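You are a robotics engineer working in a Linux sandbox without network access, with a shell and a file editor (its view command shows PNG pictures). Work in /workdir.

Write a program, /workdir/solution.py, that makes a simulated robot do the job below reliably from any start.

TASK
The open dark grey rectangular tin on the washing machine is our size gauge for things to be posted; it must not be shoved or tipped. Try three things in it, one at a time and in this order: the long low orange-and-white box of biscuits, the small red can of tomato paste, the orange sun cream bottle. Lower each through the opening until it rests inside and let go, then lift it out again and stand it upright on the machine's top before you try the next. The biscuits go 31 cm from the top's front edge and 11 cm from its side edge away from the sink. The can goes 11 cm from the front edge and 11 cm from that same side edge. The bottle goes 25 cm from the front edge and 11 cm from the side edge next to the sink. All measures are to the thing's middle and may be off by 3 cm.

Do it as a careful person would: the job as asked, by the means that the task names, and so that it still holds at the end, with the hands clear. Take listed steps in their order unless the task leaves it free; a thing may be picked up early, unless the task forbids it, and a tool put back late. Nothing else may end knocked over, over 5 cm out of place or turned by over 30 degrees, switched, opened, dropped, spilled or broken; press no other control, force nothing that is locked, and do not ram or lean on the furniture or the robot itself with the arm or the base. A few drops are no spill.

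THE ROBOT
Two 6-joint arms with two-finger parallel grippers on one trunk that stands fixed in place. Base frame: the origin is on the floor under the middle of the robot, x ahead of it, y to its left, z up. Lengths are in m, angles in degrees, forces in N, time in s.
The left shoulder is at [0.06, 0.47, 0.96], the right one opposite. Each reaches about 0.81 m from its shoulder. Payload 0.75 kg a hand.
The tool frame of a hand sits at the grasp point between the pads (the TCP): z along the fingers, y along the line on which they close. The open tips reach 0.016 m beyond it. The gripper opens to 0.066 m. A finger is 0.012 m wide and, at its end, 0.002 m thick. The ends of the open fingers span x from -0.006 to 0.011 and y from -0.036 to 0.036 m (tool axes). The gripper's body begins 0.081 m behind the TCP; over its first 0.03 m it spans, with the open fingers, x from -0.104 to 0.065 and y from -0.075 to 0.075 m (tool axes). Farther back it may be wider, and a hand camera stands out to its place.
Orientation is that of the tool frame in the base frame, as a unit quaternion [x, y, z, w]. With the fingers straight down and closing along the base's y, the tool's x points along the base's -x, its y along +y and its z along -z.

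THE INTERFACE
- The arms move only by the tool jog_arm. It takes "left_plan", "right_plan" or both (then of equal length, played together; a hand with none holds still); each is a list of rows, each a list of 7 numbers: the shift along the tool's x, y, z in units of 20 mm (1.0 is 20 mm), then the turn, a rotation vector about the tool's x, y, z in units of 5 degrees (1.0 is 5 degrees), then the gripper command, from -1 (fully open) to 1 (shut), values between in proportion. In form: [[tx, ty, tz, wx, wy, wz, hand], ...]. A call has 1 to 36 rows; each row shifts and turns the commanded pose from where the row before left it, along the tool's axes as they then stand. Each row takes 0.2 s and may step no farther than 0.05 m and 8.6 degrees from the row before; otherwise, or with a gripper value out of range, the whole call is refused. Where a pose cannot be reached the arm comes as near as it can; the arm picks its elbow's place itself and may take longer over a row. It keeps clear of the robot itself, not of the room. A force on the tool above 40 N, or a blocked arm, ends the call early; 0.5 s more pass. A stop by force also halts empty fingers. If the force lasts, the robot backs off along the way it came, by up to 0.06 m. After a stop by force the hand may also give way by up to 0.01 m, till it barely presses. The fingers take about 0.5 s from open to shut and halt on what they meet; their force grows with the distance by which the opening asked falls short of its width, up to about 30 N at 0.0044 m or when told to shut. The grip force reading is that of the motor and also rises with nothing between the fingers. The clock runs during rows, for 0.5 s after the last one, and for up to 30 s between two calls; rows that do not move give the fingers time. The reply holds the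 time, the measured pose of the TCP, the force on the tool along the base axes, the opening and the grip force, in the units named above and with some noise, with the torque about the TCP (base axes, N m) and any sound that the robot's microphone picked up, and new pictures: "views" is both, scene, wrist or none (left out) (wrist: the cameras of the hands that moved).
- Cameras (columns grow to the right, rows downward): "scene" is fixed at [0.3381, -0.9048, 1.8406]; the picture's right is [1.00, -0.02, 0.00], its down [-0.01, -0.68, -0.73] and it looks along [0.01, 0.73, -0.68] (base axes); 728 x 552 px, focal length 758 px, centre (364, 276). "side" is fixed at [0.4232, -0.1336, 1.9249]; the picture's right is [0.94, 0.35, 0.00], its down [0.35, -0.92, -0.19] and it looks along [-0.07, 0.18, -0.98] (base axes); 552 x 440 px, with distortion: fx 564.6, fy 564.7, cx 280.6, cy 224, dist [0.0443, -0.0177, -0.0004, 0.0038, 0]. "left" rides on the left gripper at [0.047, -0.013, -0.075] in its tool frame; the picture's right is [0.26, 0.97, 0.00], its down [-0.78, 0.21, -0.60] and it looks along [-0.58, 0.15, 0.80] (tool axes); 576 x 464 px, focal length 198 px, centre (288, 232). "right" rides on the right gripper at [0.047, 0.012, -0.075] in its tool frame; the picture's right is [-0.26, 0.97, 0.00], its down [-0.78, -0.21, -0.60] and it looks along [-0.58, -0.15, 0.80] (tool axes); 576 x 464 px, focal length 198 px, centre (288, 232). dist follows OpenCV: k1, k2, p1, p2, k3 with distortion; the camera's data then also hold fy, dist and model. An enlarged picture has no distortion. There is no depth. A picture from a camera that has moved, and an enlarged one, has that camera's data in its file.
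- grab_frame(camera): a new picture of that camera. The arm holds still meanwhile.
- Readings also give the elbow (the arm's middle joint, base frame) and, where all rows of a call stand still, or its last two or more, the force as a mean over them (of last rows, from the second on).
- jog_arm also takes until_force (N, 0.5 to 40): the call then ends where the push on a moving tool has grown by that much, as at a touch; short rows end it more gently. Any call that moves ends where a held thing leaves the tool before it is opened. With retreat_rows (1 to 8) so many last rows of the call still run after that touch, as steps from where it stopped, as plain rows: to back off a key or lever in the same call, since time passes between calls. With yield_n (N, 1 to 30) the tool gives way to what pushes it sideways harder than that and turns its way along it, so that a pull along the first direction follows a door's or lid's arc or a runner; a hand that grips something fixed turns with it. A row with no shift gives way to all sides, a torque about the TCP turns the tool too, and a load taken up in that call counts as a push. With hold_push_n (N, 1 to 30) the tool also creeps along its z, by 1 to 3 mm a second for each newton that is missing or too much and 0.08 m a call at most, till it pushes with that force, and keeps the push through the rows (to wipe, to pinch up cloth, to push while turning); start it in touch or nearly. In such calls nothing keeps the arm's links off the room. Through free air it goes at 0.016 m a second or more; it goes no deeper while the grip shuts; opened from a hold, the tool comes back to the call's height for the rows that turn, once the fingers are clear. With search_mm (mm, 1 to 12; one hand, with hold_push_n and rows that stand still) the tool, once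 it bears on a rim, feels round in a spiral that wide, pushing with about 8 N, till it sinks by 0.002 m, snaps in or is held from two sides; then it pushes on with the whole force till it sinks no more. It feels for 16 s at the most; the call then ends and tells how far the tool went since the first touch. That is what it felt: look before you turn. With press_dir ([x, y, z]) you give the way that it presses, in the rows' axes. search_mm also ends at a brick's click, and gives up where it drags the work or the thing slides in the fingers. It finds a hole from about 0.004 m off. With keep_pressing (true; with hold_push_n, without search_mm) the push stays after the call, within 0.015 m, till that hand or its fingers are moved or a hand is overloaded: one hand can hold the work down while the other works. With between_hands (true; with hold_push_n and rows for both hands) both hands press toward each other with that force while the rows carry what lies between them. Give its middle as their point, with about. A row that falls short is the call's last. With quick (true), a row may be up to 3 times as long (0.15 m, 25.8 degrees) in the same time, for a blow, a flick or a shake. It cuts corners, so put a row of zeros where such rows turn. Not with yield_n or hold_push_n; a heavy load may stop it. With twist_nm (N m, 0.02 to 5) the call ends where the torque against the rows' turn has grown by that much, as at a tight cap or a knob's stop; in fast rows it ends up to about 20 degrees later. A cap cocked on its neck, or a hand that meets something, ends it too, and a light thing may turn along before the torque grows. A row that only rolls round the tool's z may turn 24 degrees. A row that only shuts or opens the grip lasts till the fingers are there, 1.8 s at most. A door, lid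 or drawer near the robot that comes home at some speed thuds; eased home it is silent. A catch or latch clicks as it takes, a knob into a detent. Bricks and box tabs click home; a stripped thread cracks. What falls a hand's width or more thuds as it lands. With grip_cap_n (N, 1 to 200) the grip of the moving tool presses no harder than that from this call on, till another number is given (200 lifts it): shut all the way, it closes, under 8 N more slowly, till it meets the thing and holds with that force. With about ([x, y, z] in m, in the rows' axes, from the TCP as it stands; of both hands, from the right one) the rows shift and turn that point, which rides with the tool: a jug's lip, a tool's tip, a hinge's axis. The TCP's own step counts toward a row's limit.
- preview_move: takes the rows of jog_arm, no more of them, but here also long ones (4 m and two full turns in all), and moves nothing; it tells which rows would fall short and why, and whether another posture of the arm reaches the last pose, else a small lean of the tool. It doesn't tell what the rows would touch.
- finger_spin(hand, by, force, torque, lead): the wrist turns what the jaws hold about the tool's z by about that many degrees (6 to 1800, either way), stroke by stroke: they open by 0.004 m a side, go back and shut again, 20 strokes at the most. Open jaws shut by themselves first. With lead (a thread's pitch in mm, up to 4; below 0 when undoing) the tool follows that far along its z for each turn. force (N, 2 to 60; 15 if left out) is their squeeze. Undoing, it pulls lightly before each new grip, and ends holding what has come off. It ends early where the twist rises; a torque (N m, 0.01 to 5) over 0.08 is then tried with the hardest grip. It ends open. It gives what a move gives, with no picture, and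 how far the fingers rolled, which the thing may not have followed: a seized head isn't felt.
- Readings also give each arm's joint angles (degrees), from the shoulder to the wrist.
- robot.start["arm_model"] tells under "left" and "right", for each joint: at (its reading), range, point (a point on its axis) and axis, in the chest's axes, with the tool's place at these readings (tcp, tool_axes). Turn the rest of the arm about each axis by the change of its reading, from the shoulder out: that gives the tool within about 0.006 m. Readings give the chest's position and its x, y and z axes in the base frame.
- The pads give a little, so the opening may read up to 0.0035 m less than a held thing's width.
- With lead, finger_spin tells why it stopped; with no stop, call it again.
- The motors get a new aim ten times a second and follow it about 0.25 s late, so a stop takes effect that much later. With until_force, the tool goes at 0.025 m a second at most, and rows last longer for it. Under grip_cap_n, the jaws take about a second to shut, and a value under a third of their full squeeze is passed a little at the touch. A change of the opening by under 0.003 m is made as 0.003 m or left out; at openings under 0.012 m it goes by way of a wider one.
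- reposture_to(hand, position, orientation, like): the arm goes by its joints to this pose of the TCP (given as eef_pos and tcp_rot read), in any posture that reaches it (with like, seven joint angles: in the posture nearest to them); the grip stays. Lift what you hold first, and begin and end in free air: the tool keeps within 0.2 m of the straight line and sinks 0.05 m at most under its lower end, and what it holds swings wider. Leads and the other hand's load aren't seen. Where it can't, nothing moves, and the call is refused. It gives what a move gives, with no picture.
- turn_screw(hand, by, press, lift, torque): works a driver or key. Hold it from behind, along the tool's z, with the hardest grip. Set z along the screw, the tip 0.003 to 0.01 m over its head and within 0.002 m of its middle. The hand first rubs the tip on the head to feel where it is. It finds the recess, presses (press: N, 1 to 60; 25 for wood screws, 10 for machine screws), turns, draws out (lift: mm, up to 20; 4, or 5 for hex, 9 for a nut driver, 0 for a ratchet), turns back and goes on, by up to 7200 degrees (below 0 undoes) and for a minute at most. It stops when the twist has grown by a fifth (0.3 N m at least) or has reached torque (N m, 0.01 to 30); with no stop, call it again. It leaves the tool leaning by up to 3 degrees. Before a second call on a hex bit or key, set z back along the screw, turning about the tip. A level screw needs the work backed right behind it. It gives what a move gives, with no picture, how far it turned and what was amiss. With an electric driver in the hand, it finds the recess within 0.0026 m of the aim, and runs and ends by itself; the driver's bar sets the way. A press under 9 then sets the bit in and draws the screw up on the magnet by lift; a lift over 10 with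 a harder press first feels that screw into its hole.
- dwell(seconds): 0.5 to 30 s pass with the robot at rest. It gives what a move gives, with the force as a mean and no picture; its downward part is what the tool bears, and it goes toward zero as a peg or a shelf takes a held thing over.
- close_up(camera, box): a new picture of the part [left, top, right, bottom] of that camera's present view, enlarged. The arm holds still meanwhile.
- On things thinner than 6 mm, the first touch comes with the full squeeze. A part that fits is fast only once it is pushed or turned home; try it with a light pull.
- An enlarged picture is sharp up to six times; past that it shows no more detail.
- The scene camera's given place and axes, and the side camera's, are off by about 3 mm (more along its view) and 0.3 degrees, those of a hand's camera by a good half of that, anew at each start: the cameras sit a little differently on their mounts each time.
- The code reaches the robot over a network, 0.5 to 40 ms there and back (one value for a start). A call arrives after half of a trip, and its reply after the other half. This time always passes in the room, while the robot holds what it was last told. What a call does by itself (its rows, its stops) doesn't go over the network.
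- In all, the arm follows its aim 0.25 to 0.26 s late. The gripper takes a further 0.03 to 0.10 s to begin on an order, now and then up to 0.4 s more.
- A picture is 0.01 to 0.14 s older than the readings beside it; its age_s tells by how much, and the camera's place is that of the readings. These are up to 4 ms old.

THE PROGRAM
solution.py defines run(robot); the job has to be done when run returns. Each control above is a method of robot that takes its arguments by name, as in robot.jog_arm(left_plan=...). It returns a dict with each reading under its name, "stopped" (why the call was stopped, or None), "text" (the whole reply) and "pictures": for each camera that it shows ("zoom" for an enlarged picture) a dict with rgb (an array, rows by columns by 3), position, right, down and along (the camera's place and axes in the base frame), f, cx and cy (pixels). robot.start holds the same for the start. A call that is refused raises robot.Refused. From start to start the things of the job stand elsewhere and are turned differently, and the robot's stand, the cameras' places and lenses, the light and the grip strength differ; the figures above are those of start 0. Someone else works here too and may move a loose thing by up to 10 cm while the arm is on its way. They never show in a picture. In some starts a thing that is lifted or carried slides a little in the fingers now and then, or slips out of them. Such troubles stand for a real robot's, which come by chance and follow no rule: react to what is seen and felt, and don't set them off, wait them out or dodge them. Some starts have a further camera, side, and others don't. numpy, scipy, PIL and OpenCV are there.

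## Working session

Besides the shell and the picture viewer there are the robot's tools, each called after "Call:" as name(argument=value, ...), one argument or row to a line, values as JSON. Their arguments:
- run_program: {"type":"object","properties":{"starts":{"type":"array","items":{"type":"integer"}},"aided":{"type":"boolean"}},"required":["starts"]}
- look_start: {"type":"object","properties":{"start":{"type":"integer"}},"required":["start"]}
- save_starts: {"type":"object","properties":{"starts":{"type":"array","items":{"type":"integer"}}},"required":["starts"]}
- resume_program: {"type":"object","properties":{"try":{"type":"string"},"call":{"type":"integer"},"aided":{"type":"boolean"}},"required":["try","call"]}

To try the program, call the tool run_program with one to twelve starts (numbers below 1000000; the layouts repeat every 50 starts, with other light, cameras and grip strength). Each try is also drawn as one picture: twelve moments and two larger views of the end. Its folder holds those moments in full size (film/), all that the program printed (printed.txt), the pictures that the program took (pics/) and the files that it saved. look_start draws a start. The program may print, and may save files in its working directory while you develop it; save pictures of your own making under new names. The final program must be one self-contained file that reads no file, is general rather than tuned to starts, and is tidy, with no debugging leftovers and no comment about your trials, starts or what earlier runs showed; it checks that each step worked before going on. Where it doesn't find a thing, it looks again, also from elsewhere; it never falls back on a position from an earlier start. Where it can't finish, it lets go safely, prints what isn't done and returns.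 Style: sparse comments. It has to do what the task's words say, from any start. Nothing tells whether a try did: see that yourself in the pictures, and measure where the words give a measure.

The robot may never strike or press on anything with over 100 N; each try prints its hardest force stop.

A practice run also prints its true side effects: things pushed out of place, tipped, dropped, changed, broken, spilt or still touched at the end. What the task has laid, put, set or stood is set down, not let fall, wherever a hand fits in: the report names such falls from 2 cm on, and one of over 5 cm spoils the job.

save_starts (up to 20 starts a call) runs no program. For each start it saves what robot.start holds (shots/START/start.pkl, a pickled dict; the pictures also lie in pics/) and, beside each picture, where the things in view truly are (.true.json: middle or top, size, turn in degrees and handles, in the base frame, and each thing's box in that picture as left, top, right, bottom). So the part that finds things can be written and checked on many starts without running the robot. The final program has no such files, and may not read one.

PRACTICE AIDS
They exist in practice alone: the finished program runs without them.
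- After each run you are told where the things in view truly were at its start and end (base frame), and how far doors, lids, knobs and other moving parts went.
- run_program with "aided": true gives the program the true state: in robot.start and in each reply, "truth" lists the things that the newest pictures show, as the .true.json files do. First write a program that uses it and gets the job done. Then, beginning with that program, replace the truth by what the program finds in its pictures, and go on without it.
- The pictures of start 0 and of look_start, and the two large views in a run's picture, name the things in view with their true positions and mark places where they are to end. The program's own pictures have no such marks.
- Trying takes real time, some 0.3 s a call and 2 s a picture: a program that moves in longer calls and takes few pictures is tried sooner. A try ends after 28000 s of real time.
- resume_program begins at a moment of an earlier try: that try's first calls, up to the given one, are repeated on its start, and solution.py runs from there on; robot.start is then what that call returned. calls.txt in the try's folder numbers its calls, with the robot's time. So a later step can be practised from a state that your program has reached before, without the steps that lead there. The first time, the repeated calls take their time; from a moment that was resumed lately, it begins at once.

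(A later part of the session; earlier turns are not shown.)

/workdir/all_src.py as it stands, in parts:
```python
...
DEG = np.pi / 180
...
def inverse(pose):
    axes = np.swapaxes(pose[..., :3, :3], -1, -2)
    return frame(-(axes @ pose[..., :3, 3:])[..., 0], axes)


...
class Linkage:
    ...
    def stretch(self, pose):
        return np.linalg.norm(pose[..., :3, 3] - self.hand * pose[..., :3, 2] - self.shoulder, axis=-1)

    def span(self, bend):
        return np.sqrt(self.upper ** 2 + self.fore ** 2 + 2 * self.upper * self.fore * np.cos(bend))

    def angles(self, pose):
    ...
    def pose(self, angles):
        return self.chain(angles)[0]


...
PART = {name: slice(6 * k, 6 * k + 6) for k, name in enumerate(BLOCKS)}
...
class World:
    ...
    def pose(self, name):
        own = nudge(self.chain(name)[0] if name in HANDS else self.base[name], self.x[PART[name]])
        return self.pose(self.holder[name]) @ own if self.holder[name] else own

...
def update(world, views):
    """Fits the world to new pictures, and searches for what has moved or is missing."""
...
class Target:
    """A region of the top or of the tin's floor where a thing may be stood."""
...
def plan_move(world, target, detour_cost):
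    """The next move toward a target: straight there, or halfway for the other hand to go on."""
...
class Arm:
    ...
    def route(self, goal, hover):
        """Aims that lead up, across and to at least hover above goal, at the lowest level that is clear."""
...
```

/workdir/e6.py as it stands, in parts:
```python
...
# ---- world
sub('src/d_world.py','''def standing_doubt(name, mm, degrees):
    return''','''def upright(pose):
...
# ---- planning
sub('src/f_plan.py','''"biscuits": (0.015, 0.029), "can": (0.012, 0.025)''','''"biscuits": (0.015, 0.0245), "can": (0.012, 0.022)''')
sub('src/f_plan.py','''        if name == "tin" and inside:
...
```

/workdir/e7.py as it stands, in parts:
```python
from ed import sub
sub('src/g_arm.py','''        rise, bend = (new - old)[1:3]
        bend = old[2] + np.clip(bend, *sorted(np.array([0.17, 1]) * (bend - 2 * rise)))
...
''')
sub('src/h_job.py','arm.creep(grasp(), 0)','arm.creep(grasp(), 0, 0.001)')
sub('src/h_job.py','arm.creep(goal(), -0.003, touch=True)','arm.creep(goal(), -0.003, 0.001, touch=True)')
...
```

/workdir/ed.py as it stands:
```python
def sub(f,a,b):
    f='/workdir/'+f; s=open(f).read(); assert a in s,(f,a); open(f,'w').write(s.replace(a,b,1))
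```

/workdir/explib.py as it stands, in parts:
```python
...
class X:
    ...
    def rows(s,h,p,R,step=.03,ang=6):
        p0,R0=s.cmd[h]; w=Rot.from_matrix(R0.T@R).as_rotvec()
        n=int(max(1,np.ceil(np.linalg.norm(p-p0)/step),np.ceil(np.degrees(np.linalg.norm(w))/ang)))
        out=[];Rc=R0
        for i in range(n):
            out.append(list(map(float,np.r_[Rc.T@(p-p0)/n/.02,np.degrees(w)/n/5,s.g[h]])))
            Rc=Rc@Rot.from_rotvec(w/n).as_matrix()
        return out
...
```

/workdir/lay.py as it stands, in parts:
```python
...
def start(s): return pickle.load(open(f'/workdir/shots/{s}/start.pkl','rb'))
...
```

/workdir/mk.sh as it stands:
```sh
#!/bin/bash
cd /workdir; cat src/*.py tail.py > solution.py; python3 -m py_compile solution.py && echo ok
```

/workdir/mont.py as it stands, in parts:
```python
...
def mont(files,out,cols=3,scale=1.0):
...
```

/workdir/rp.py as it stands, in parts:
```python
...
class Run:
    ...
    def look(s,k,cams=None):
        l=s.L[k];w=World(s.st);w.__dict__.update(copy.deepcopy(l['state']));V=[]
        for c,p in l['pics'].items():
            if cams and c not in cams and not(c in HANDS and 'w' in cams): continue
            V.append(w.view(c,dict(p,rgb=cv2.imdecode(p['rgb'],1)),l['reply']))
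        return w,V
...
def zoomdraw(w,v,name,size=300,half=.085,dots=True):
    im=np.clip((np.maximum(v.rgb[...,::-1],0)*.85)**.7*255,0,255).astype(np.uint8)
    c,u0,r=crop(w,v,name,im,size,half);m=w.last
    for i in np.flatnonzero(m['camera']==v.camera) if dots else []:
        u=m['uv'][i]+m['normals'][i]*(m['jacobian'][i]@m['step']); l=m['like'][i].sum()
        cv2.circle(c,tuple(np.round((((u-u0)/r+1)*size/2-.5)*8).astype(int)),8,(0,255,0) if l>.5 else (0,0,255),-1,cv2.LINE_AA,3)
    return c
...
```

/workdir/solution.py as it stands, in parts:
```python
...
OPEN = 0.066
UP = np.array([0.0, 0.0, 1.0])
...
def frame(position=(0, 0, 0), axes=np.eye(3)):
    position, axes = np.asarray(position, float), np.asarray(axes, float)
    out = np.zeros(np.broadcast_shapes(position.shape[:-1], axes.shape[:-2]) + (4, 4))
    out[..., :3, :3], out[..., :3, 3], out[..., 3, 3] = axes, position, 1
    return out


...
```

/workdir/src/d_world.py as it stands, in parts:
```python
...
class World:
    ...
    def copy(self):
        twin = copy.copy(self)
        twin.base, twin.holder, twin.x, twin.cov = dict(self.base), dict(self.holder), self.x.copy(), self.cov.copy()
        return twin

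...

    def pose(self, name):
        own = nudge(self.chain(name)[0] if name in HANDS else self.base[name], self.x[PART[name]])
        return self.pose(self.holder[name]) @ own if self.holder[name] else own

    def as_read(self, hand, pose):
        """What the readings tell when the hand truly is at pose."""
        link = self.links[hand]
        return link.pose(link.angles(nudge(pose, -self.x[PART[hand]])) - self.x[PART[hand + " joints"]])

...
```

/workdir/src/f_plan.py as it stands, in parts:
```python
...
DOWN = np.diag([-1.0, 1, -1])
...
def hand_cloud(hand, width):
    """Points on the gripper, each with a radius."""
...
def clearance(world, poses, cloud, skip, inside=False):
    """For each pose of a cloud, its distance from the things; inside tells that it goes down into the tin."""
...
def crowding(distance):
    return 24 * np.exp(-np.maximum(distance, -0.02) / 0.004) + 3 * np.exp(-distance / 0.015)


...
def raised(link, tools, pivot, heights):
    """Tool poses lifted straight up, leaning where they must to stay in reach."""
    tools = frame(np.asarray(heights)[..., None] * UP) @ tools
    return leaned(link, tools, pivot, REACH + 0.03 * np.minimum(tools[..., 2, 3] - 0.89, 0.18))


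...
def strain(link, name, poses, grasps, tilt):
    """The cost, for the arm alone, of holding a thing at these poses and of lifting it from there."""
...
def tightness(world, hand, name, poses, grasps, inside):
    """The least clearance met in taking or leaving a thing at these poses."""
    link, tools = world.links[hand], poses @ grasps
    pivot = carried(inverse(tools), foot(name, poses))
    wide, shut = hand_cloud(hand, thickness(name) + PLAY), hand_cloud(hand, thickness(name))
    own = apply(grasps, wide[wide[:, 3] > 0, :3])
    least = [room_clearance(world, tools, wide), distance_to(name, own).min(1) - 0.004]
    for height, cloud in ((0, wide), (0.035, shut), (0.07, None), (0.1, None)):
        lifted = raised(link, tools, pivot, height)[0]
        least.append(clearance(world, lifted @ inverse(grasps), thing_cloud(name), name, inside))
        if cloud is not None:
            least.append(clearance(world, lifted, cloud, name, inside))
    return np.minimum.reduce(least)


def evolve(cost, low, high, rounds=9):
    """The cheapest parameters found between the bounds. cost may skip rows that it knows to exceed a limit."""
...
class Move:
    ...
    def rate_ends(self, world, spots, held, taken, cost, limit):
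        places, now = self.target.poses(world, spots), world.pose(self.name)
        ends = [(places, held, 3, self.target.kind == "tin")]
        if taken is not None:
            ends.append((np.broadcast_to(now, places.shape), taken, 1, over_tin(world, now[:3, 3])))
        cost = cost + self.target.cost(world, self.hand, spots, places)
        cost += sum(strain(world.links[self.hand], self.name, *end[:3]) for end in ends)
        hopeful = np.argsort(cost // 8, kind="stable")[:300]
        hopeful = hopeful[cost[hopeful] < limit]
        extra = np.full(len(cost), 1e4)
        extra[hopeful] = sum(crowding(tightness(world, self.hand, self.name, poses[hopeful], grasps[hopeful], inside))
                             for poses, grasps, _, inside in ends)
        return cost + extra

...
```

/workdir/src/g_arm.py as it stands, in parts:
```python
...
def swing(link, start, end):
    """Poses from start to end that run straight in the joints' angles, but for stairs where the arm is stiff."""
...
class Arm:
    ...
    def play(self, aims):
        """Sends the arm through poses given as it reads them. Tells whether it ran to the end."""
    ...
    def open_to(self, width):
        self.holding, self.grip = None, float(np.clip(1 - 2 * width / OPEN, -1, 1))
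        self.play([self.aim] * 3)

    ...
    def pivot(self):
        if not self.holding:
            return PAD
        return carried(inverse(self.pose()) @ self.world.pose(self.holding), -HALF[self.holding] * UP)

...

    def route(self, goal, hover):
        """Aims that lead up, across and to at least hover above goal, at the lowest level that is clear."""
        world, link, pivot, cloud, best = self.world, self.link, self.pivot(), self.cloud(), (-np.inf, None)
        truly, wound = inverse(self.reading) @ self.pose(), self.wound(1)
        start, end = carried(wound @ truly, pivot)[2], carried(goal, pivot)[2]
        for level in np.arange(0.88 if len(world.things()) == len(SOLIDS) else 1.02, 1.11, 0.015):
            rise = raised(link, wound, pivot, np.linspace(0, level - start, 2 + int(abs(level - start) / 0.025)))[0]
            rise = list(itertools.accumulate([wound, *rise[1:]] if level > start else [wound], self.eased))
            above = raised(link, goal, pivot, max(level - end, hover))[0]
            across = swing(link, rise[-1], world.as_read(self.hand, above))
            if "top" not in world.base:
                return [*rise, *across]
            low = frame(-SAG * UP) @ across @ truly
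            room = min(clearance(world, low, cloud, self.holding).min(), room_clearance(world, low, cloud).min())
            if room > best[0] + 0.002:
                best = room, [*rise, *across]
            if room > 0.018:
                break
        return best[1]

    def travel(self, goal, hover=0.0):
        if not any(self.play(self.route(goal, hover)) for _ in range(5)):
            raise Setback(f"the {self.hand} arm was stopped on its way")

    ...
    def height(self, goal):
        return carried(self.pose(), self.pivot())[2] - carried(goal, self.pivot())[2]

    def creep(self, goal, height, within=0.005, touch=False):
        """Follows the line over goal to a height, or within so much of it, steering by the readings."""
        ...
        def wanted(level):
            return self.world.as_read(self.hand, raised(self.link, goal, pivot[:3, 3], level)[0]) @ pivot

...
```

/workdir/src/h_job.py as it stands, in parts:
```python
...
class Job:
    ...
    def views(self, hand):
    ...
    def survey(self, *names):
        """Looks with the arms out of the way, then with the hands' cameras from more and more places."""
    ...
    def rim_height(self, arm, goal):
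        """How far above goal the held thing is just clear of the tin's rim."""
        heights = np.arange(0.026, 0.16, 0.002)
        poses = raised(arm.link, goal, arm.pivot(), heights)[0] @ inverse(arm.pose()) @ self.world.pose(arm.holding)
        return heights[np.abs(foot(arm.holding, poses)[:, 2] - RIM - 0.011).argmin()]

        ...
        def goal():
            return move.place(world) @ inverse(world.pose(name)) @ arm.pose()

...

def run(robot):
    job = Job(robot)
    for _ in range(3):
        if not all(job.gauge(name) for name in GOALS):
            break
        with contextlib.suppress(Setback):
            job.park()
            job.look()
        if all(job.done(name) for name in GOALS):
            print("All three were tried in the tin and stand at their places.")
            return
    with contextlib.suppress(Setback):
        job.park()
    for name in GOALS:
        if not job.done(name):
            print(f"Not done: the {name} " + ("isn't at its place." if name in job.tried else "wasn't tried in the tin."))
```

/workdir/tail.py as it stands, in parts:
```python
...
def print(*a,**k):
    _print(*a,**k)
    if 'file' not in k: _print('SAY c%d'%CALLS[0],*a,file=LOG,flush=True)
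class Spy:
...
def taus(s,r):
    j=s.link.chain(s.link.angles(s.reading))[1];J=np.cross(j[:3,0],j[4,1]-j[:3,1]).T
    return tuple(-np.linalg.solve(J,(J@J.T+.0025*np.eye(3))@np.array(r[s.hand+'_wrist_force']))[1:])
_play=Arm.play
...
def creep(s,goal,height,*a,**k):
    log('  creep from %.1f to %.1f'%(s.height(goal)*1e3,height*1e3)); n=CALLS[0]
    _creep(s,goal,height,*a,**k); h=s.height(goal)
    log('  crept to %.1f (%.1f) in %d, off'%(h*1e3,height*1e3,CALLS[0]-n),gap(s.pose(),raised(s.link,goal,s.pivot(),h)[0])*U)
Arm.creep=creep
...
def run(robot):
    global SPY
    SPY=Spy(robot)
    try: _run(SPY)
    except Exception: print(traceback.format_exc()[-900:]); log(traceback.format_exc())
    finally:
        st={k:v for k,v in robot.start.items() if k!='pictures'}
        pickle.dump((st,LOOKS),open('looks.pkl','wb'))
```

```bash
cd /workdir && export OMP_NUM_THREADS=1 OPENBLAS_NUM_THREADS=1 && cat > t14.py <<'EOF'
from rp import *
ims=[]
for d,ks in (('016_start24',[47,48,49]),('015_start16',[-4,-3,-2]),('013_start3',[-3,-2,-1])):
    R=Run(d)
    for k in ks:
        w,V=R.look(k); sup=update(w,V)
        if 'can' in w.base:
            P=inverse(w.pose('tin'))@w.pose('can'); print(d,k,V[-1].camera,'can in tin',P[:3,3]*1e3,'axis',P[:3,2],sup.get('can'),R.L[k]['true']['can']['centre'],w.pose('can')[:3,3],R.L[k]['true']['can'].get('tilt'))
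        if k==ks[1]: ims+=[zoomdraw(w,v,'tin',400,.11) for v in V]+[np.zeros((400,400,3),np.uint8)]*(3-len(V))
mont(ims,'v/a.png',3)
EOF
python3 t14.py
```

```text
016_start24 47 left can in tin [-26.5662  15.9456 -19.1288] axis [-0.7572  0.651   0.0539] (np.float64(13.399954007534955), np.float64(0.8864761131256874)) [0.402, 0.049, 0.851] [0.3924 0.0504 0.8509] 90
016_start24 48 right can in tin [-26.7073  16.1551 -19.2523] axis [-0.7603  0.6467  0.0611] (np.float64(14.722071556585625), np.float64(0.8298425510494095)) [0.402, 0.049, 0.851] [0.3922 0.0503 0.8508] 90
016_start24 49 side can in tin [-26.3266  16.3222 -19.301 ] axis [-0.7611  0.6459  0.0592] (np.float64(9.31133620157064), np.float64(0.8370890163036718)) [0.402, 0.049, 0.851] [0.392  0.0504 0.8507] 90
015_start16 -4 right can in tin [ 36.6617  17.8782 -16.7384] axis [0.8914 0.399  0.2149] (np.float64(7.645161502091229), np.float64(0.8363386328333041)) [0.313, 0.143, 0.85] [0.3135 0.1418 0.8527] 90
015_start16 -3 side can in tin [ 36.3733  18.8183 -16.6053] axis [0.8907 0.3984 0.2189] (np.float64(6.953826335743455), np.float64(0.8518957711391086)) [0.313, 0.143, 0.85] [0.3135 0.1415 0.8528] 90
015_start16 -2 left can in tin [ 37.3131  18.7163 -16.9779] axis [0.898  0.3858 0.2115] (np.float64(13.996663451222396), np.float64(0.8203267813770333)) [0.313, 0.143, 0.85] [0.3133 0.1419 0.8524] 90
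013_start3 -3 side can in tin [38.5787 20.882  -2.2705] axis [0.7494 0.3077 0.5863] (np.float64(11.523368240267756), np.float64(0.8873298695079671)) [0.367, 0.051, 0.866] [0.3626 0.0498 0.8678] 53
013_start3 -2 left can in tin [38.6665 21.2376 -2.2986] axis [0.7469 0.3065 0.5901] (np.float64(17.374809594464374), np.float64(0.8837866035592156)) [0.367, 0.051, 0.866] [0.3624 0.0497 0.8678] 53
013_start3 -1 right can in tin [38.9519 20.7472 -2.1594] axis [0.7479 0.3063 0.589 ] (np.float64(16.372583300977908), np.float64(0.8974226890984359)) [0.367, 0.051, 0.866] [0.3625 0.05   0.8679] 53
```

View /workdir/v/a.png

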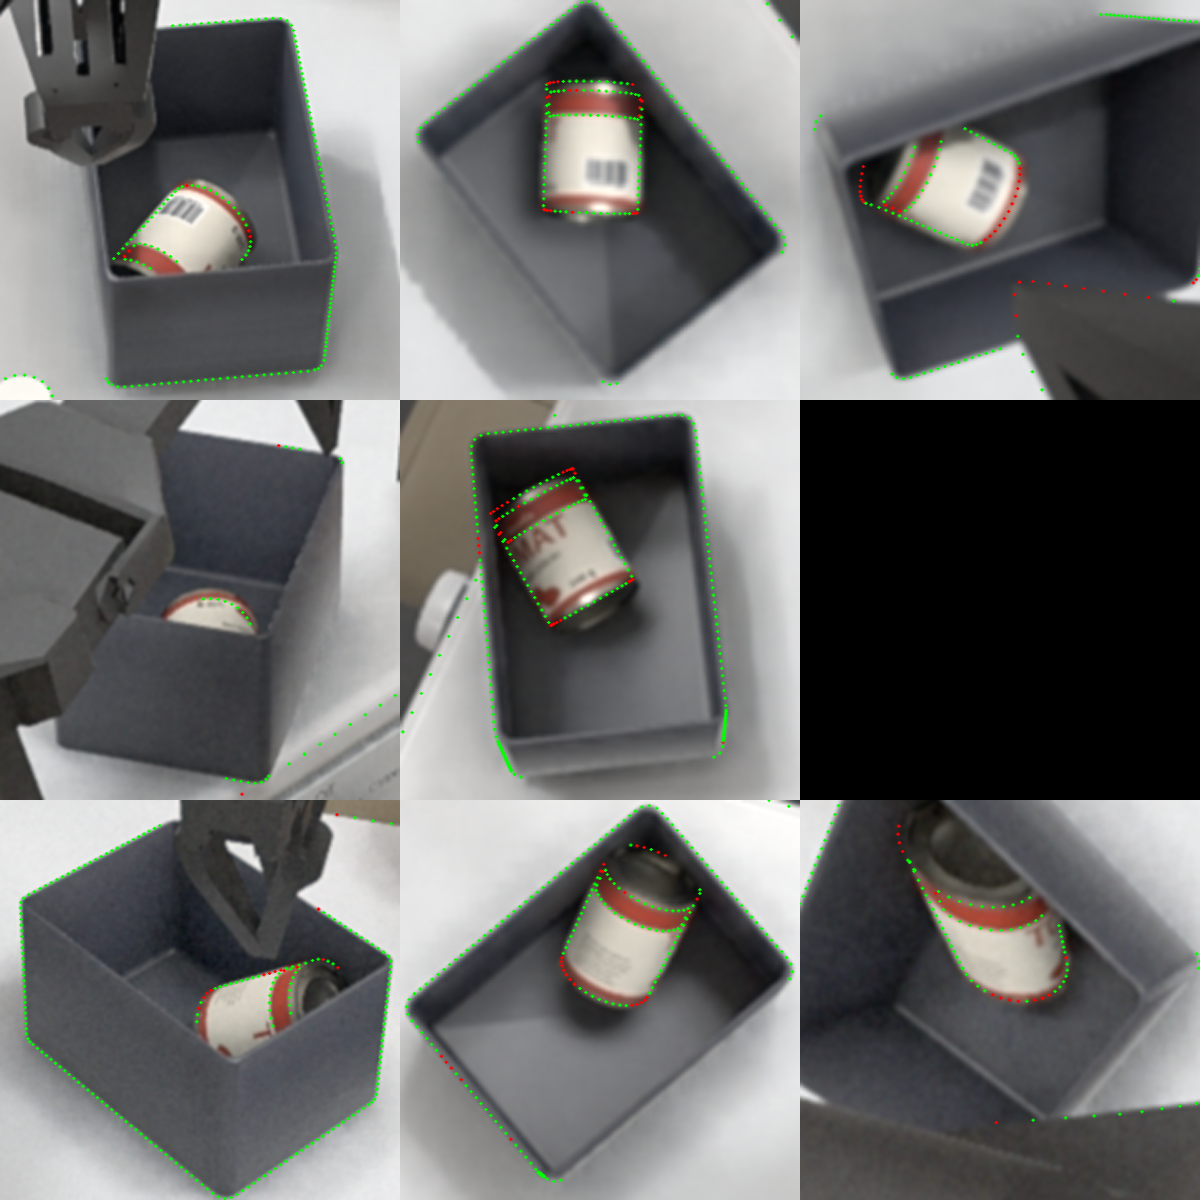

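```bash
cd /workdir && export OMP_NUM_THREADS=1 OPENBLAS_NUM_THREADS=1 && cat > t15.py <<'EOF'
from rp import *
np.set_printoptions(precision=1,suppress=True)
R=Run('016_start26'); w,V=R.look(-1); update(w,V)
m=plan_move(w,Target('tin','can'),25); print(m.hand,m.cost)
class Rb: start=dict(R.L[-1]['reply'])
a=Arm(Rb,w,'left'); g=w.pose('can')@m.grasp
print(a.link.angles(a.reading)/DEG, w.x[PART['left joints']]/DEG, a.link.stretch(g), a.link.span(0), a.link.span(12*DEG))
for p in a.route(g,0.069): print(a.link.angles(p)/DEG, p[:3,3]*1e3, '%.3f'%a.link.stretch(p))
EOF
python3 t15.py | (head -3; echo ...; tail -28); ls runs/016_start26/film
```

```text
left 6.8626499924941315
[-75.5  95.   78.5   3.3 108.5   0.7] [ 0.3  0.8  1.3 -1.8 -2.3  0.2] 0.5942840095898577 0.6058592335109014 0.6025405944660149
[-75.5  96.1  78.    3.3 108.5   0.7] [ 133.3  229.3 1157.8] 0.471
...
00_0s.png
01_15s.png
02_45s.png
03_67s.png
04_84s.png
05_107s.png
06_134s.png
07_159s.png
08_186s.png
09_229s.png
10_269s.png
11_302s.png
```

```bash
cd /workdir && export OMP_NUM_THREADS=1 OPENBLAS_NUM_THREADS=1 && python3 t15.py > o1.txt; wc -l o1.txt; tail -26 o1.txt
```

```text
74 o1.txt
[-58.6  43.5  20.5  -3.5  95.7  31.2] [ 340.3  -11.7 1097.5] 0.596
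[-58.6  41.8  20.8  -3.5  95.7  31.2] [ 342.   -14.5 1079.3] 0.596
[-58.6  40.1  21.1  -3.5  95.7  31.2] [ 343.5  -16.9 1061.2] 0.596
[-58.6  38.5  21.4  -3.5  95.7  31.2] [ 344.6  -18.7 1042.9] 0.595
[-58.6  36.8  21.7  -3.5  95.7  31.2] [ 345.4  -20.1 1024.6] 0.595
[-58.6  38.4  21.7  -3.5  95.7  31.2] [ 344.4  -18.3 1040.5] 0.595
[-57.9  38.4  18.6  -3.7  95.2  32.3] [ 352.8  -21.4 1058.2] 0.598
[-57.3  38.4  15.6  -4.   94.7  33.5] [ 360.8  -23.6 1076.4] 0.600
[-56.6  38.4  12.6  -4.3  94.3  34.7] [ 368.3  -24.8 1094.9] 0.602
[-56.6  38.4  13.7  -4.3  94.3  34.7] [ 367.7  -23.9 1088.4] 0.602
[-56.6  36.7  14.   -4.3  94.3  34.7] [ 369.4  -26.5 1069.5] 0.601
[-56.6  35.   14.3  -4.3  94.3  34.7] [ 370.8  -28.6 1050.6] 0.601
[-56.6  33.4  14.6  -4.3  94.3  34.7] [ 371.8  -30.2 1031.6] 0.601
[-56.6  31.7  14.9  -4.3  94.3  34.7] [ 372.6  -31.3 1012.6] 0.601
[-56.6  30.   15.2  -4.3  94.3  34.7] [372.9 -31.8 993.5] 0.601
[-56.6  31.6  15.2  -4.3  94.3  34.7] [ 372.3  -30.8 1010. ] 0.601
[-56.   31.6  12.2  -4.5  93.8  35.8] [ 381.1  -33.5 1028. ] 0.602
[-55.3  31.6   9.2  -4.8  93.3  37. ] [ 389.4  -35.3 1046.5] 0.604
[-54.7  31.6   6.2  -5.   92.8  38.1] [ 397.2  -36.1 1065.3] 0.605
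[-54.7  31.6   7.3  -5.   92.8  38.1] [ 396.5  -35.2 1058.7] 0.605
[-54.7  29.9   7.6  -5.   92.8  38.1] [ 397.8  -37.  1039.1] 0.605
[-54.7  28.2   7.9  -5.   92.8  38.1] [ 398.8  -38.3 1019.4] 0.604
[-54.7  26.6   8.2  -5.   92.8  38.1] [399.3 -39.1 999.7] 0.604
[-54.7  24.9   8.5  -5.   92.8  38.1] [399.5 -39.4 980.1] 0.604
[-54.7  23.2   8.8  -5.   92.8  38.1] [399.4 -39.2 960.4] 0.604
[-54.7  23.2   8.8  -5.   92.8  38.1] [399.4 -39.2 960.4] 0.604
```

View /workdir/runs/016_start26/film/11_302s.png

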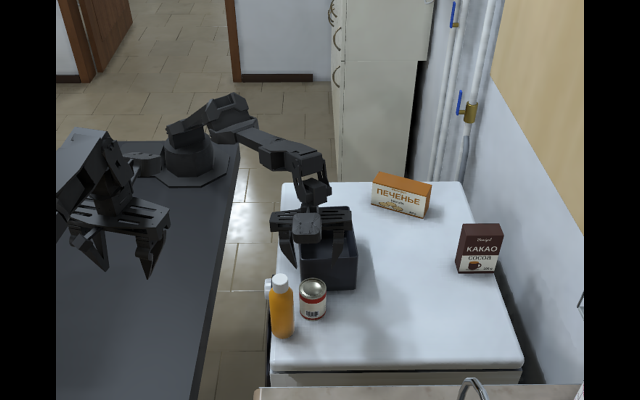

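```bash
cd /workdir && cat ed.py && cp -r src src_016 && python3 - <<'EOF'
from ed import sub
sub('src/d_world.py','''    def pose(self, name):
        own''','''    def linkage(self, hand):
        """The arm as it truly stands: its shoulder lies off by as much as its hand does."""
        link = copy.copy(self.links[hand])
        link.shoulder = link.shoulder + self.x[PART[hand]][:3]
        return link

    def pose(self, name):
        own''')
sub('src/f_plan.py','link, tools = world.links[hand], poses @ grasps','link, tools = world.linkage(hand), poses @ grasps')
sub('src/f_plan.py','strain(world.links[self.hand], self.name','strain(world.linkage(self.hand), self.name')
sub('src/g_arm.py','''    def route(self, goal, hover):''','''    def above(self, goal, heights):
        return raised(self.world.linkage(self.hand), goal, self.pivot(), heights)[0]

    def route(self, goal, hover):''')
sub('src/g_arm.py','''            above = raised(link, goal, pivot, max(level - end, hover))[0]
            across = swing(link, rise[-1], world.as_read(self.hand, above))''','''            across = swing(link, rise[-1], world.as_read(self.hand, self.above(goal, max(level - end, hover))))''')
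sub('src/g_arm.py','raised(self.link, goal, pivot[:3, 3], level)[0]) @ pivot','self.above(goal, level)) @ pivot')
sub('src/h_job.py','raised(arm.link, goal, arm.pivot(), heights)[0] @','arm.above(goal, heights) @')
sub('tail.py','np.linalg.solve(J,','np.linalg.solve(J+1e-6*np.eye(3),')
sub('tail.py','raised(s.link,goal,s.pivot(),h)[0]','s.above(goal,h)')
sub('tail.py','''def run(robot):
    global SPY
    SPY=Spy(robot)
''','''def run(robot):
    global SPY
    SPY=Spy(robot)
    if robot.start.get('time_s',0)>0:
        st=dict(robot.start); st.update(robot.dwell(seconds=.5)); st['pictures']={}
        for c in ('scene','side'):
            with contextlib.suppress(robot.Refused): st['pictures'][c]=robot.grab_frame(camera=c)['pictures'][c]
        SPY.start=st
''')
sub('tail.py',"for k,v in robot.start.items() if k!='pictures'}","for k,v in SPY.start.items() if k!='pictures'}")
EOF
cat > x1_tail.py <<'EOF'

def pinch(world,hand,width):
    name='can';now=world.pose(name);d=np.sqrt(.0268**2-(width/2)**2);link=world.linkage(hand)
    def grasps(rows):
        heading,pitch,level=rows.T
        axes=Rotation.from_euler("ZY",np.c_[heading,-pitch]).as_matrix()@DOWN
        tip=np.c_[-np.cos(heading)*(d+.006*np.abs(np.cos(pitch)))*np.sign(pitch),-np.sin(heading)*(d+.006*np.abs(np.cos(pitch)))*np.sign(pitch),level]
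        return frame(tip-axes@(0.0025,0,.016),axes)
    cloud=hand_cloud(hand,width)
    def room(g): return np.minimum.reduce([clearance(world,frame(h*UP)@now@g,cloud,name,True) for h in (0,.02)])
    def cost(rows,limit):
        g=grasps(rows)
        return strain(link,name,np.broadcast_to(now,g.shape),g,1)+crowding(room(g))+(rows[:,2]/.015)**2+((np.abs(rows[:,1])-np.pi/2)/.3)**2+(np.arccos(-(now@g)[:,2,2])/.4)**2
    b,c=evolve(cost,np.array([-np.pi,-2.2,-.025]),np.array([np.pi,2.2,.025]))
    g=grasps(b[None]); print('pinch',width,'cost %.1f pitch %.0f level %.0f lean %.0f room %.1f'%(c,b[1]/DEG,b[2]*1e3,np.arccos(-(now@g)[0,2,2])/DEG,room(g)[0]*1e3))
    return g[0]
def say(tag,job): print(tag,'w %.1f gf %.0f'%(job.world.width['left']*1e3,SPY.last['left_grip_force']),TRUE['can']['centre'],TRUE['can'].get('tilt'),'tin',TRUE['tin']['centre'],TRUE['tin']['yaw'])
def _run(robot):
    job=Job(robot);w=job.world;w.dropped.add('can');arm=job.arms['left']
    job.survey('can')
    for width in (.046,.042,.038,.034):
        g=pinch(w,'left',width);goal=lambda:w.pose('can')@g
        arm.open_to(width);arm.travel(goal(),.075);job.look('left');say('over',job)
        arm.creep(goal(),.045);job.look('left');arm.creep(goal(),.015);job.look('left');say('near',job)
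        G=goal();arm.creep(G,-.003,.001,touch=True);job.look('left');say('touch %.1f'%(arm.height(G)*1e3),job)
        arm.grip=1-2*(width-.008)/OPEN;arm.squeeze=20;arm.play([arm.aim]*5);job.look('left');say('squeezed %.1f'%(arm.height(G)*1e3),job)
        arm.creep(G,.015);job.views('left');say('lifted %.1f'%(arm.height(G)*1e3),job)
        robot.dwell(seconds=8);job.views('left');say('waited',job)
        with contextlib.suppress(Setback): arm.creep(G,0,.001,touch=True)
        arm.open_to(width+.003);arm.creep(G,.06);job.look('left');say('left',job)
EOF
./mk.sh && cat x1_tail.py >> solution.py
```

```text
def sub(f,a,b):
    f='/workdir/'+f; s=open(f).read(); assert a in s,(f,a); open(f,'w').write(s.replace(a,b,1))
ok
```

Call:
resume_program(
  try="016_start24",
  call=378,
  aided=true,
)

```text
start 24: the program ran to its end; ended at 430 s after 25 calls; force stops 2, the hardest at 40 N; side effects: none; picture: runs/018_start24/film.png
truly, at the start (base frame, m): box of biscuits middle [0.455, 0.334, 0.857], turned -90.0 degrees; dark box top [0.418, 0.078, 0.824], turned 92.0 degrees; washer top top [0.504, 0.124, 0.82], turned 180.0 degrees; tin middle [0.542, -0.14, 0.855], turned -55.0 degrees; sun cream bottle middle [0.312, -0.114, 0.895], turned -95.0 degrees; biscuit tin middle [0.418, 0.078, 0.87], turned 92.0 degrees; washing machine programme dial middle [0.248, 0.109, 0.724], turned to 0.0 degrees (shut 0.0, open 315.0); washing machine soap drawer middle [0.323, 0.302, 0.714], slid to 0.0 (shut 0.0, open 0.15); washing machine cold wash key middle [0.258, -0.008, 0.695], slid to -0.0 (shut 0.0, open 0.003); drinking water tap lever middle [0.535, -0.37, 0.926], turned to 0.0 degrees (shut 0.0, open 80.0)
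truly, at the end (base frame, m): box of biscuits middle [0.573, 0.302, 0.857], turned 166.0 degrees; dark box top [0.414, 0.074, 0.824], turned 92.0 degrees; washer top top [0.504, 0.124, 0.82], turned 180.0 degrees; tin middle [0.402, 0.049, 0.851], turned -39.0 degrees; sun cream bottle middle [0.312, -0.114, 0.895], turned -95.0 degrees; biscuit tin middle [0.414, 0.074, 0.87], turned 92.0 degrees; washing machine programme dial middle [0.248, 0.109, 0.724], turned to 0.0 degrees (shut 0.0, open 315.0); drinking water tap lever middle [0.535, -0.37, 0.926], turned to 0.0 degrees (shut 0.0, open 80.0); box of cocoa middle [0.71, 0.063, 0.877], turned 180.0 degrees
truly, parts that move: washing machine programme dial turns from 0 (shut) to 315 (open) degrees: 0 at the start, 0 to 0 on the way, 0 at the end; washing machine soap drawer slides from 0 (shut) to 150 (open) mm: 0 at the start, 0 to 0 on the way, 0 at the end; washing machine cold wash key slides from 0 (shut) to 3 (open) mm: -0 at the start, -0 to -0 on the way, -0 at the end; drinking water tap lever turns from 0 (shut) to 80 (open) degrees: 0 at the start, 0 to 0 on the way, 0 at the end; washing machine power key slides from 0 (shut) to 3 (open) mm: -0 at the start, -0 to -0 on the way, -0 at the end
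pinch 0.046 cost 8.9 pitch -96 level -15 lean 4 room 6.2
Traceback (most recent call last):
  File "solution.py", line 1521, in run
    try: _run(SPY)
         ~~~~^^^^^
  File "solution.py", line 1548, in _run
    arm.open_to(width);arm.travel(goal(),.075);job.look('left');say('over',job)
                       ~~~~~~~~~~^^^^^^^^^^^^^
  File "solution.py", line 1126, in travel
    raise Setback(f"the {self.hand} arm was stopped on its way")
<run_path>.Setback: the left arm was stopped on its way
```

```bash
cd /workdir && cut -c1-260 runs/018_start24/log.txt | head -30; sed -n '/slipped/,$p' runs/016_start24/log.txt | head -12 | cut -c1-200
```

```text
LOOK 0 c3 t376.4 cpu 14.0 side   | top 14/0.99 | tin 14/1.00 e(-2 2 -0 -0.3d) | bis 13/0.95 e(-2 1 0 -0.0d) | can 7/0.77 e(-3 3 1) | bot 8/0.73 e(-3 2 -0) | coc 12/0.85
     clear 100.0 true tin [0.414, 0.074, 0.87] 92.0
    c4 t395.5 l n22 tcp [ 368.4  275.  1100.4] lag [-3.6  4.7  0.4 -0.3  0.6 -0.5] str 0.503 w 65.8 gf 0 F 13 q 1.8 80.1 tau -2.2 -1.2 P 2
LOOK 1 c8 t396.5 cpu 0.9 left [-1.2  7.4 -1.5 -0.1  1.8 -0.1] 23/0.92  | top 23/0.97 | tin 22/0.99 e(-2 2 -0 -0.2d) | bis 26/0.94 e(-1 1 0 0.1d) | can 17/0.82 e(-3 2 1) | bot 10/0.69 e(-3 2 -0) | coc 16/0.84
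     clear 100.0 true tin [0.414, 0.074, 0.87] 92.0
    c9 t402.4 l n22 tcp [ 125.   229.9 1151. ] lag [0.4 1.3 1.  0.  0.3 0.3] str 0.465 w 65.8 gf 0 F 15 q -18.0 90.9 tau 2.5 1.8 P -3
    c11 t414.7 r n56 tcp [ 341.4  -10.3 1103.7] lag [-0.2 -0.3  3.7  0.3  0.1 -0.1] str 0.599 w 65.7 gf 0 F 11 q 37.0 26.3 tau -1.9 2.2 P 4
LOOK 2 c15 t415.7 cpu 1.1 right [-3.  -4.4  4.5  0.1  1.9 -2. ] 31/0.85  | top 20/0.97 | tin 26/0.98 e(-2 2 -0 -0.2d) | bis 20/0.93 e(-1 1 0 -0.0d) | can 15/0.81 e(-3 2 1) | bot 12/0.67 e(-3 2 -0) | coc 20/0.86 e(-2 0 0 -0.1d)
     clear 100.0 true tin [0.414, 0.074, 0.87] 92.0
SAY c15 pinch 0.046 cost 8.9 pitch -96 level -15 lean 4 room 6.2
    c16 t418.6 l n3 tcp [ 124.5  231.9 1150.1] lag [-0.1  3.3  0.1  0.2  0.1 -0. ] str 0.465 w 45.9 gf 0 F 3 q -18.4 91.4 tau 1.4 -1.0 P -4
   !! call 17 None ['left hand out of reach, approached as far as the arm can: row 22 (row 22: the arm would meet the other arm; short by 0.008 m and 3.0 degrees)']
   !! call 18 None ['left hand out of reach, approached as far as the arm can: row 1 (row 1: the arm would meet the other arm; short by 0.021 m and 2.0 degrees)']
    c18 t424.3 l n36 tcp [ 296.7   81.5 1071.9] lag [0. 0. 0. 0. 0. 0.] str 0.549 w 45.9 gf 0 F 25 q 19.1 61.5 tau -7.0 0.2 P 17
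   !! call 19 None ['left hand out of reach, approached as far as the arm can: row 4 (row 4: the arm would meet the other arm; short by 0.014 m and 4.0 degrees)']
    c19 t425.6 l n18 tcp [ 306.7   71.1 1071.1] lag [0. 0. 0. 0. 0. 0.] str 0.556 w 45.9 gf 0 F 36 q 21.3 58.3 tau -5.7 -1.9 P 12
   !! call 20 stopped in row 4 (left hand): the force on the tool passed its limit at 40 N (the readings are from after the stop) (hand on the other arm); the commanded pose is now the measured one ['left hand out of reach, approached as far as the arm can: ro
    c20 t426.8 l n18 tcp [ 310.    66.1 1066.5] lag [0. 0. 0. 0. 0. 0.] str 0.557 w 45.9 gf 0 F 20 q 22.4 57.5 tau 2.9 1.4 P -10
   !! call 21 None ['left hand out of reach, approached as far as the arm can: row 6 (row 6: the arm would meet the other arm; short by 0.014 m and 4.0 degrees)']
    c21 t428.7 l n16 tcp [ 322.9   51.4 1059.3] lag [0. 0. 0. 0. 0. 0.] str 0.564 w 45.9 gf 0 F 29 q 25.5 54.0 tau -7.4 0.6 P 20
   !! call 22 stopped in row 6 (left hand): the force on the tool passed its limit at 40 N (the readings are from after the stop) (hand on the other arm); the commanded pose is now the measured one []
    c22 t430.4 l n17 tcp [ 326.7   47.5 1059.7] lag [0. 0. 0. 0. 0. 0.] str 0.566 w 45.9 gf 0 F 11 q 26.2 52.9 tau 1.6 0.7 P -7
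SAY c22 Traceback (most recent call last):
  File "solution.py", line 1521, in run
    try: _run(SPY)
         ~~~~^^^^^
  File "solution.py", line 1548, in _run
    arm.open_to(width);arm.travel(goal(),.075);job.look('left');say('over',job)
                       ~~~~~~~~~~^^^^^^^^^^^^^
  File "solution.py", line 1126, in travel
SAY c374 Starting afresh with the can: the can slipped out of the fingers.
    c375 t363.7 l n3 tcp [421.9  82.3 949.1] lag [0. 0. 0. 0. 0. 0.] str 0.561 w 12.0 gf 0 F 1 q 37.2 55.7 tau -0.0 -0.1 P -4
  creep from 0.0 to 1.3
    c376 t364.4 l n1 tcp [422.   82.1 953. ] lag [ -1.    1.  -11.5   0.9   0.8  -0. ] str 0.564 w 12.0 gf 0 F 12 q 37.2 55.0 tau 1.8 -2.5 P -12
  crept to 4.0 (1.3) in 1, off [ 0.1 -0.2  0.  -0.1 -0.1 -0. ]
    c378 t374.3 l n44 tcp [ 124.1  226.1 1147.3] lag [-0.7 -2.6 -2.6 -0.3 -1.1  0.2] str 0.466 w 12.0 gf 0 F 15 q -17.3 91.2 tau 2.9 1.4 P -4
LOOK 46 c381 t375.3 cpu 4.7 side   | top 19/0.99 | tin 18/1.00 e(-6 4 -0 0.1d) | bis 18/0.99 e(-7 4 0 0.5d) | can 9/0.85 e(-10 2 -0) | bot 10/0.69 e(-7 3 -0) | coc 16/0.84 e(-6 4 0 0.0d)
     clear 100.0 true tin [0.414, 0.074, 0.87] 92.0
    c382 t384.2 l n18 tcp [ 309.7  254.2 1101.6] lag [-5.   4.1  1.6 -0.4 -0.2 -0.6] str 0.482 w 12.0 gf 0 F 15 q -4.4 87.1 tau -1.7 -2.2 P 0
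LOOK 47 c386 t385.3 cpu 0.1 left [ 1.1  1.4 -0.4 -0.2 -0.3 -0.1] 21/0.91  | top 24/0.99 | tin 21/0.98 e(-7 3 -0 0.1d) | bis 23/0.92 e(-7 4 0 0.6d) | can 13/0.89 e(-10 1 -0) | bot 12/0.72 e(-7 3 -0) | 
     clear 100.0 true tin [0.414, 0.074, 0.87] 92.0
    c387 t389.7 l n18 tcp [ 122.9  226.2 1147.1] lag [-2.  -2.5 -2.8 -0.1 -1.   0.2] str 0.468 w 12.0 gf 0 F 15 q -16.9 90.7 tau 2.7 1.6 P -4
```

```bash
cd /workdir && sed -i "s/    job.survey('can')/    job.survey('can');job.arms['right'].park();job.look()/" x1_tail.py && ./mk.sh && cat x1_tail.py >> solution.py
```

```text
ok
```

Call:
resume_program(
  try="016_start24",
  call=378,
  aided=true,
)

```text
start 24: the program ran to its end; ended at 624 s after 271 calls; force stops 0; side effects: none; picture: runs/019_start24/film.png
truly, at the start (base frame, m): box of biscuits middle [0.455, 0.334, 0.857], turned -90.0 degrees; dark box top [0.418, 0.078, 0.824], turned 92.0 degrees; washer top top [0.504, 0.124, 0.82], turned 180.0 degrees; tin middle [0.542, -0.14, 0.855], turned -55.0 degrees; sun cream bottle middle [0.312, -0.114, 0.895], turned -95.0 degrees; biscuit tin middle [0.418, 0.078, 0.87], turned 92.0 degrees; washing machine programme dial middle [0.248, 0.109, 0.724], turned to 0.0 degrees (shut 0.0, open 315.0); washing machine soap drawer middle [0.323, 0.302, 0.714], slid to 0.0 (shut 0.0, open 0.15); washing machine cold wash key middle [0.258, -0.008, 0.695], slid to -0.0 (shut 0.0, open 0.003); drinking water tap lever middle [0.535, -0.37, 0.926], turned to 0.0 degrees (shut 0.0, open 80.0)
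truly, at the end (base frame, m): box of biscuits middle [0.573, 0.302, 0.857], turned 166.0 degrees; washer top top [0.504, 0.124, 0.82], turned 180.0 degrees; tin middle [0.404, 0.047, 0.85], turned -42.0 degrees; sun cream bottle middle [0.312, -0.114, 0.895], turned -95.0 degrees; biscuit tin middle [0.415, 0.073, 0.87], turned 92.0 degrees; washing machine programme dial middle [0.248, 0.109, 0.724], turned to 0.0 degrees (shut 0.0, open 315.0); box of cocoa middle [0.71, 0.063, 0.877], turned 180.0 degrees; washing machine soap drawer middle [0.323, 0.302, 0.714], slid to 0.0 (shut 0.0, open 0.15); drinking water tap lever middle [0.535, -0.37, 0.926], turned to 0.0 degrees (shut 0.0, open 80.0)
truly, parts that move: washing machine programme dial turns from 0 (shut) to 315 (open) degrees: 0 at the start, 0 to 0 on the way, 0 at the end; washing machine soap drawer slides from 0 (shut) to 150 (open) mm: 0 at the start, 0 to 0 on the way, 0 at the end; washing machine cold wash key slides from 0 (shut) to 3 (open) mm: -0 at the start, -0 to -0 on the way, -0 at the end; drinking water tap lever turns from 0 (shut) to 80 (open) degrees: 0 at the start, 0 to 0 on the way, 0 at the end; washing machine power key slides from 0 (shut) to 3 (open) mm: -0 at the start, -0 to -0 on the way, -0 at the end
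pinch 0.046 cost 9.0 pitch -97 level -16 lean 4 room 6.2
over w 45.9 gf 0 [0.402, 0.049, 0.851] 90 tin [0.414, 0.074, 0.87] 92.0
near w 45.9 gf 0 [0.402, 0.049, 0.851] 90 tin [0.414, 0.074, 0.87] 92.0
touch -3.1 w 46.2 gf 0 [0.402, 0.049, 0.85] 90 tin [0.414, 0.074, 0.87] 92.0
squeezed 0.2 w 40.0 gf 15 [0.402, 0.049, 0.85] 90 tin [0.414, 0.073, 0.87] 92.0
lifted 20.0 w 38.5 gf 0 [0.402, 0.049, 0.85] 90 tin [0.414, 0.073, 0.87] 92.0
waited w 38.5 gf 0 [0.402, 0.049, 0.85] 90 tin [0.414, 0.073, 0.87] 92.0
left w 48.8 gf 0 [0.403, 0.049, 0.85] 90 tin [0.415, 0.073, 0.87] 92.0
pinch 0.042 cost 6.1 pitch -99 level -8 lean 6 room 8.2
over w 42.8 gf 0 [0.403, 0.049, 0.85] 90 tin [0.415, 0.073, 0.87] 92.0
near w 42.8 gf 0 [0.403, 0.049, 0.85] 90 tin [0.415, 0.073, 0.87] 92.0
touch -1.5 w 42.1 gf 12 [0.404, 0.048, 0.85] 90 tin [0.415, 0.073, 0.87] 92.0
squeezed 2.1 w 33.9 gf 1 [0.404, 0.048, 0.85] 90 tin [0.415, 0.073, 0.87] 92.0
lifted 16.2 w 33.6 gf 0 [0.403, 0.048, 0.85] 90 tin [0.415, 0.073, 0.87] 92.0
waited w 33.6 gf 0 [0.403, 0.048, 0.85] 90 tin [0.415, 0.073, 0.87] 92.0
left w 44.9 gf 0 [0.403, 0.048, 0.85] 90 tin [0.415, 0.073, 0.87] 92.0
pinch 0.038 cost 4.1 pitch -97 level -7 lean 5 room 11.0
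over w 37.6 gf 0 [0.403, 0.048, 0.85] 90 tin [0.415, 0.073, 0.87] 92.0
near w 37.6 gf 0 [0.403, 0.048, 0.85] 90 tin [0.415, 0.073, 0.87] 92.0
touch -2.6 w 38.2 gf 2 [0.403, 0.048, 0.85] 90 tin [0.415, 0.073, 0.87] 92.0
squeezed 1.1 w 31.0 gf 3 [0.404, 0.047, 0.85] 90 tin [0.415, 0.073, 0.87] 92.0
lifted 20.3 w 30.4 gf 0 [0.404, 0.047, 0.85] 90 tin [0.415, 0.073, 0.87] 92.0
waited w 30.4 gf 0 [0.404, 0.047, 0.85] 90 tin [0.415, 0.073, 0.87] 92.0
left w 40.6 gf 0 [0.404, 0.047, 0.85] 90 tin [0.415, 0.073, 0.87] 92.0
pinch 0.034 cost 3.2 pitch -95 level -4 lean 5 room 13.0
over w 34.7 gf 0 [0.404, 0.047, 0.85] 90 tin [0.415, 0.073, 0.87] 92.0
near w 34.7 gf 0 [0.404, 0.047, 0.85] 90 tin [0.415, 0.073, 0.87] 92.0
touch 1.4 w 34.7 gf 0 [0.404, 0.047, 0.85] 90 tin [0.415, 0.073, 0.87] 92.0
squeezed 2.4 w 26.0 gf 0 [0.404, 0.047, 0.85] 90 tin [0.415, 0.073, 0.87] 92.0
lifted 17.1 w 26.0 gf 0 [0.404, 0.047, 0.85] 90 tin [0.415, 0.073, 0.87] 92.0
waited w 26.0 gf 0 [0.404, 0.047, 0.85] 90 tin [0.415, 0.073, 0.87] 92.0
left w 36.9 gf 0 [0.404, 0.047, 0.85] 90 tin [0.415, 0.073, 0.87] 92.0
```

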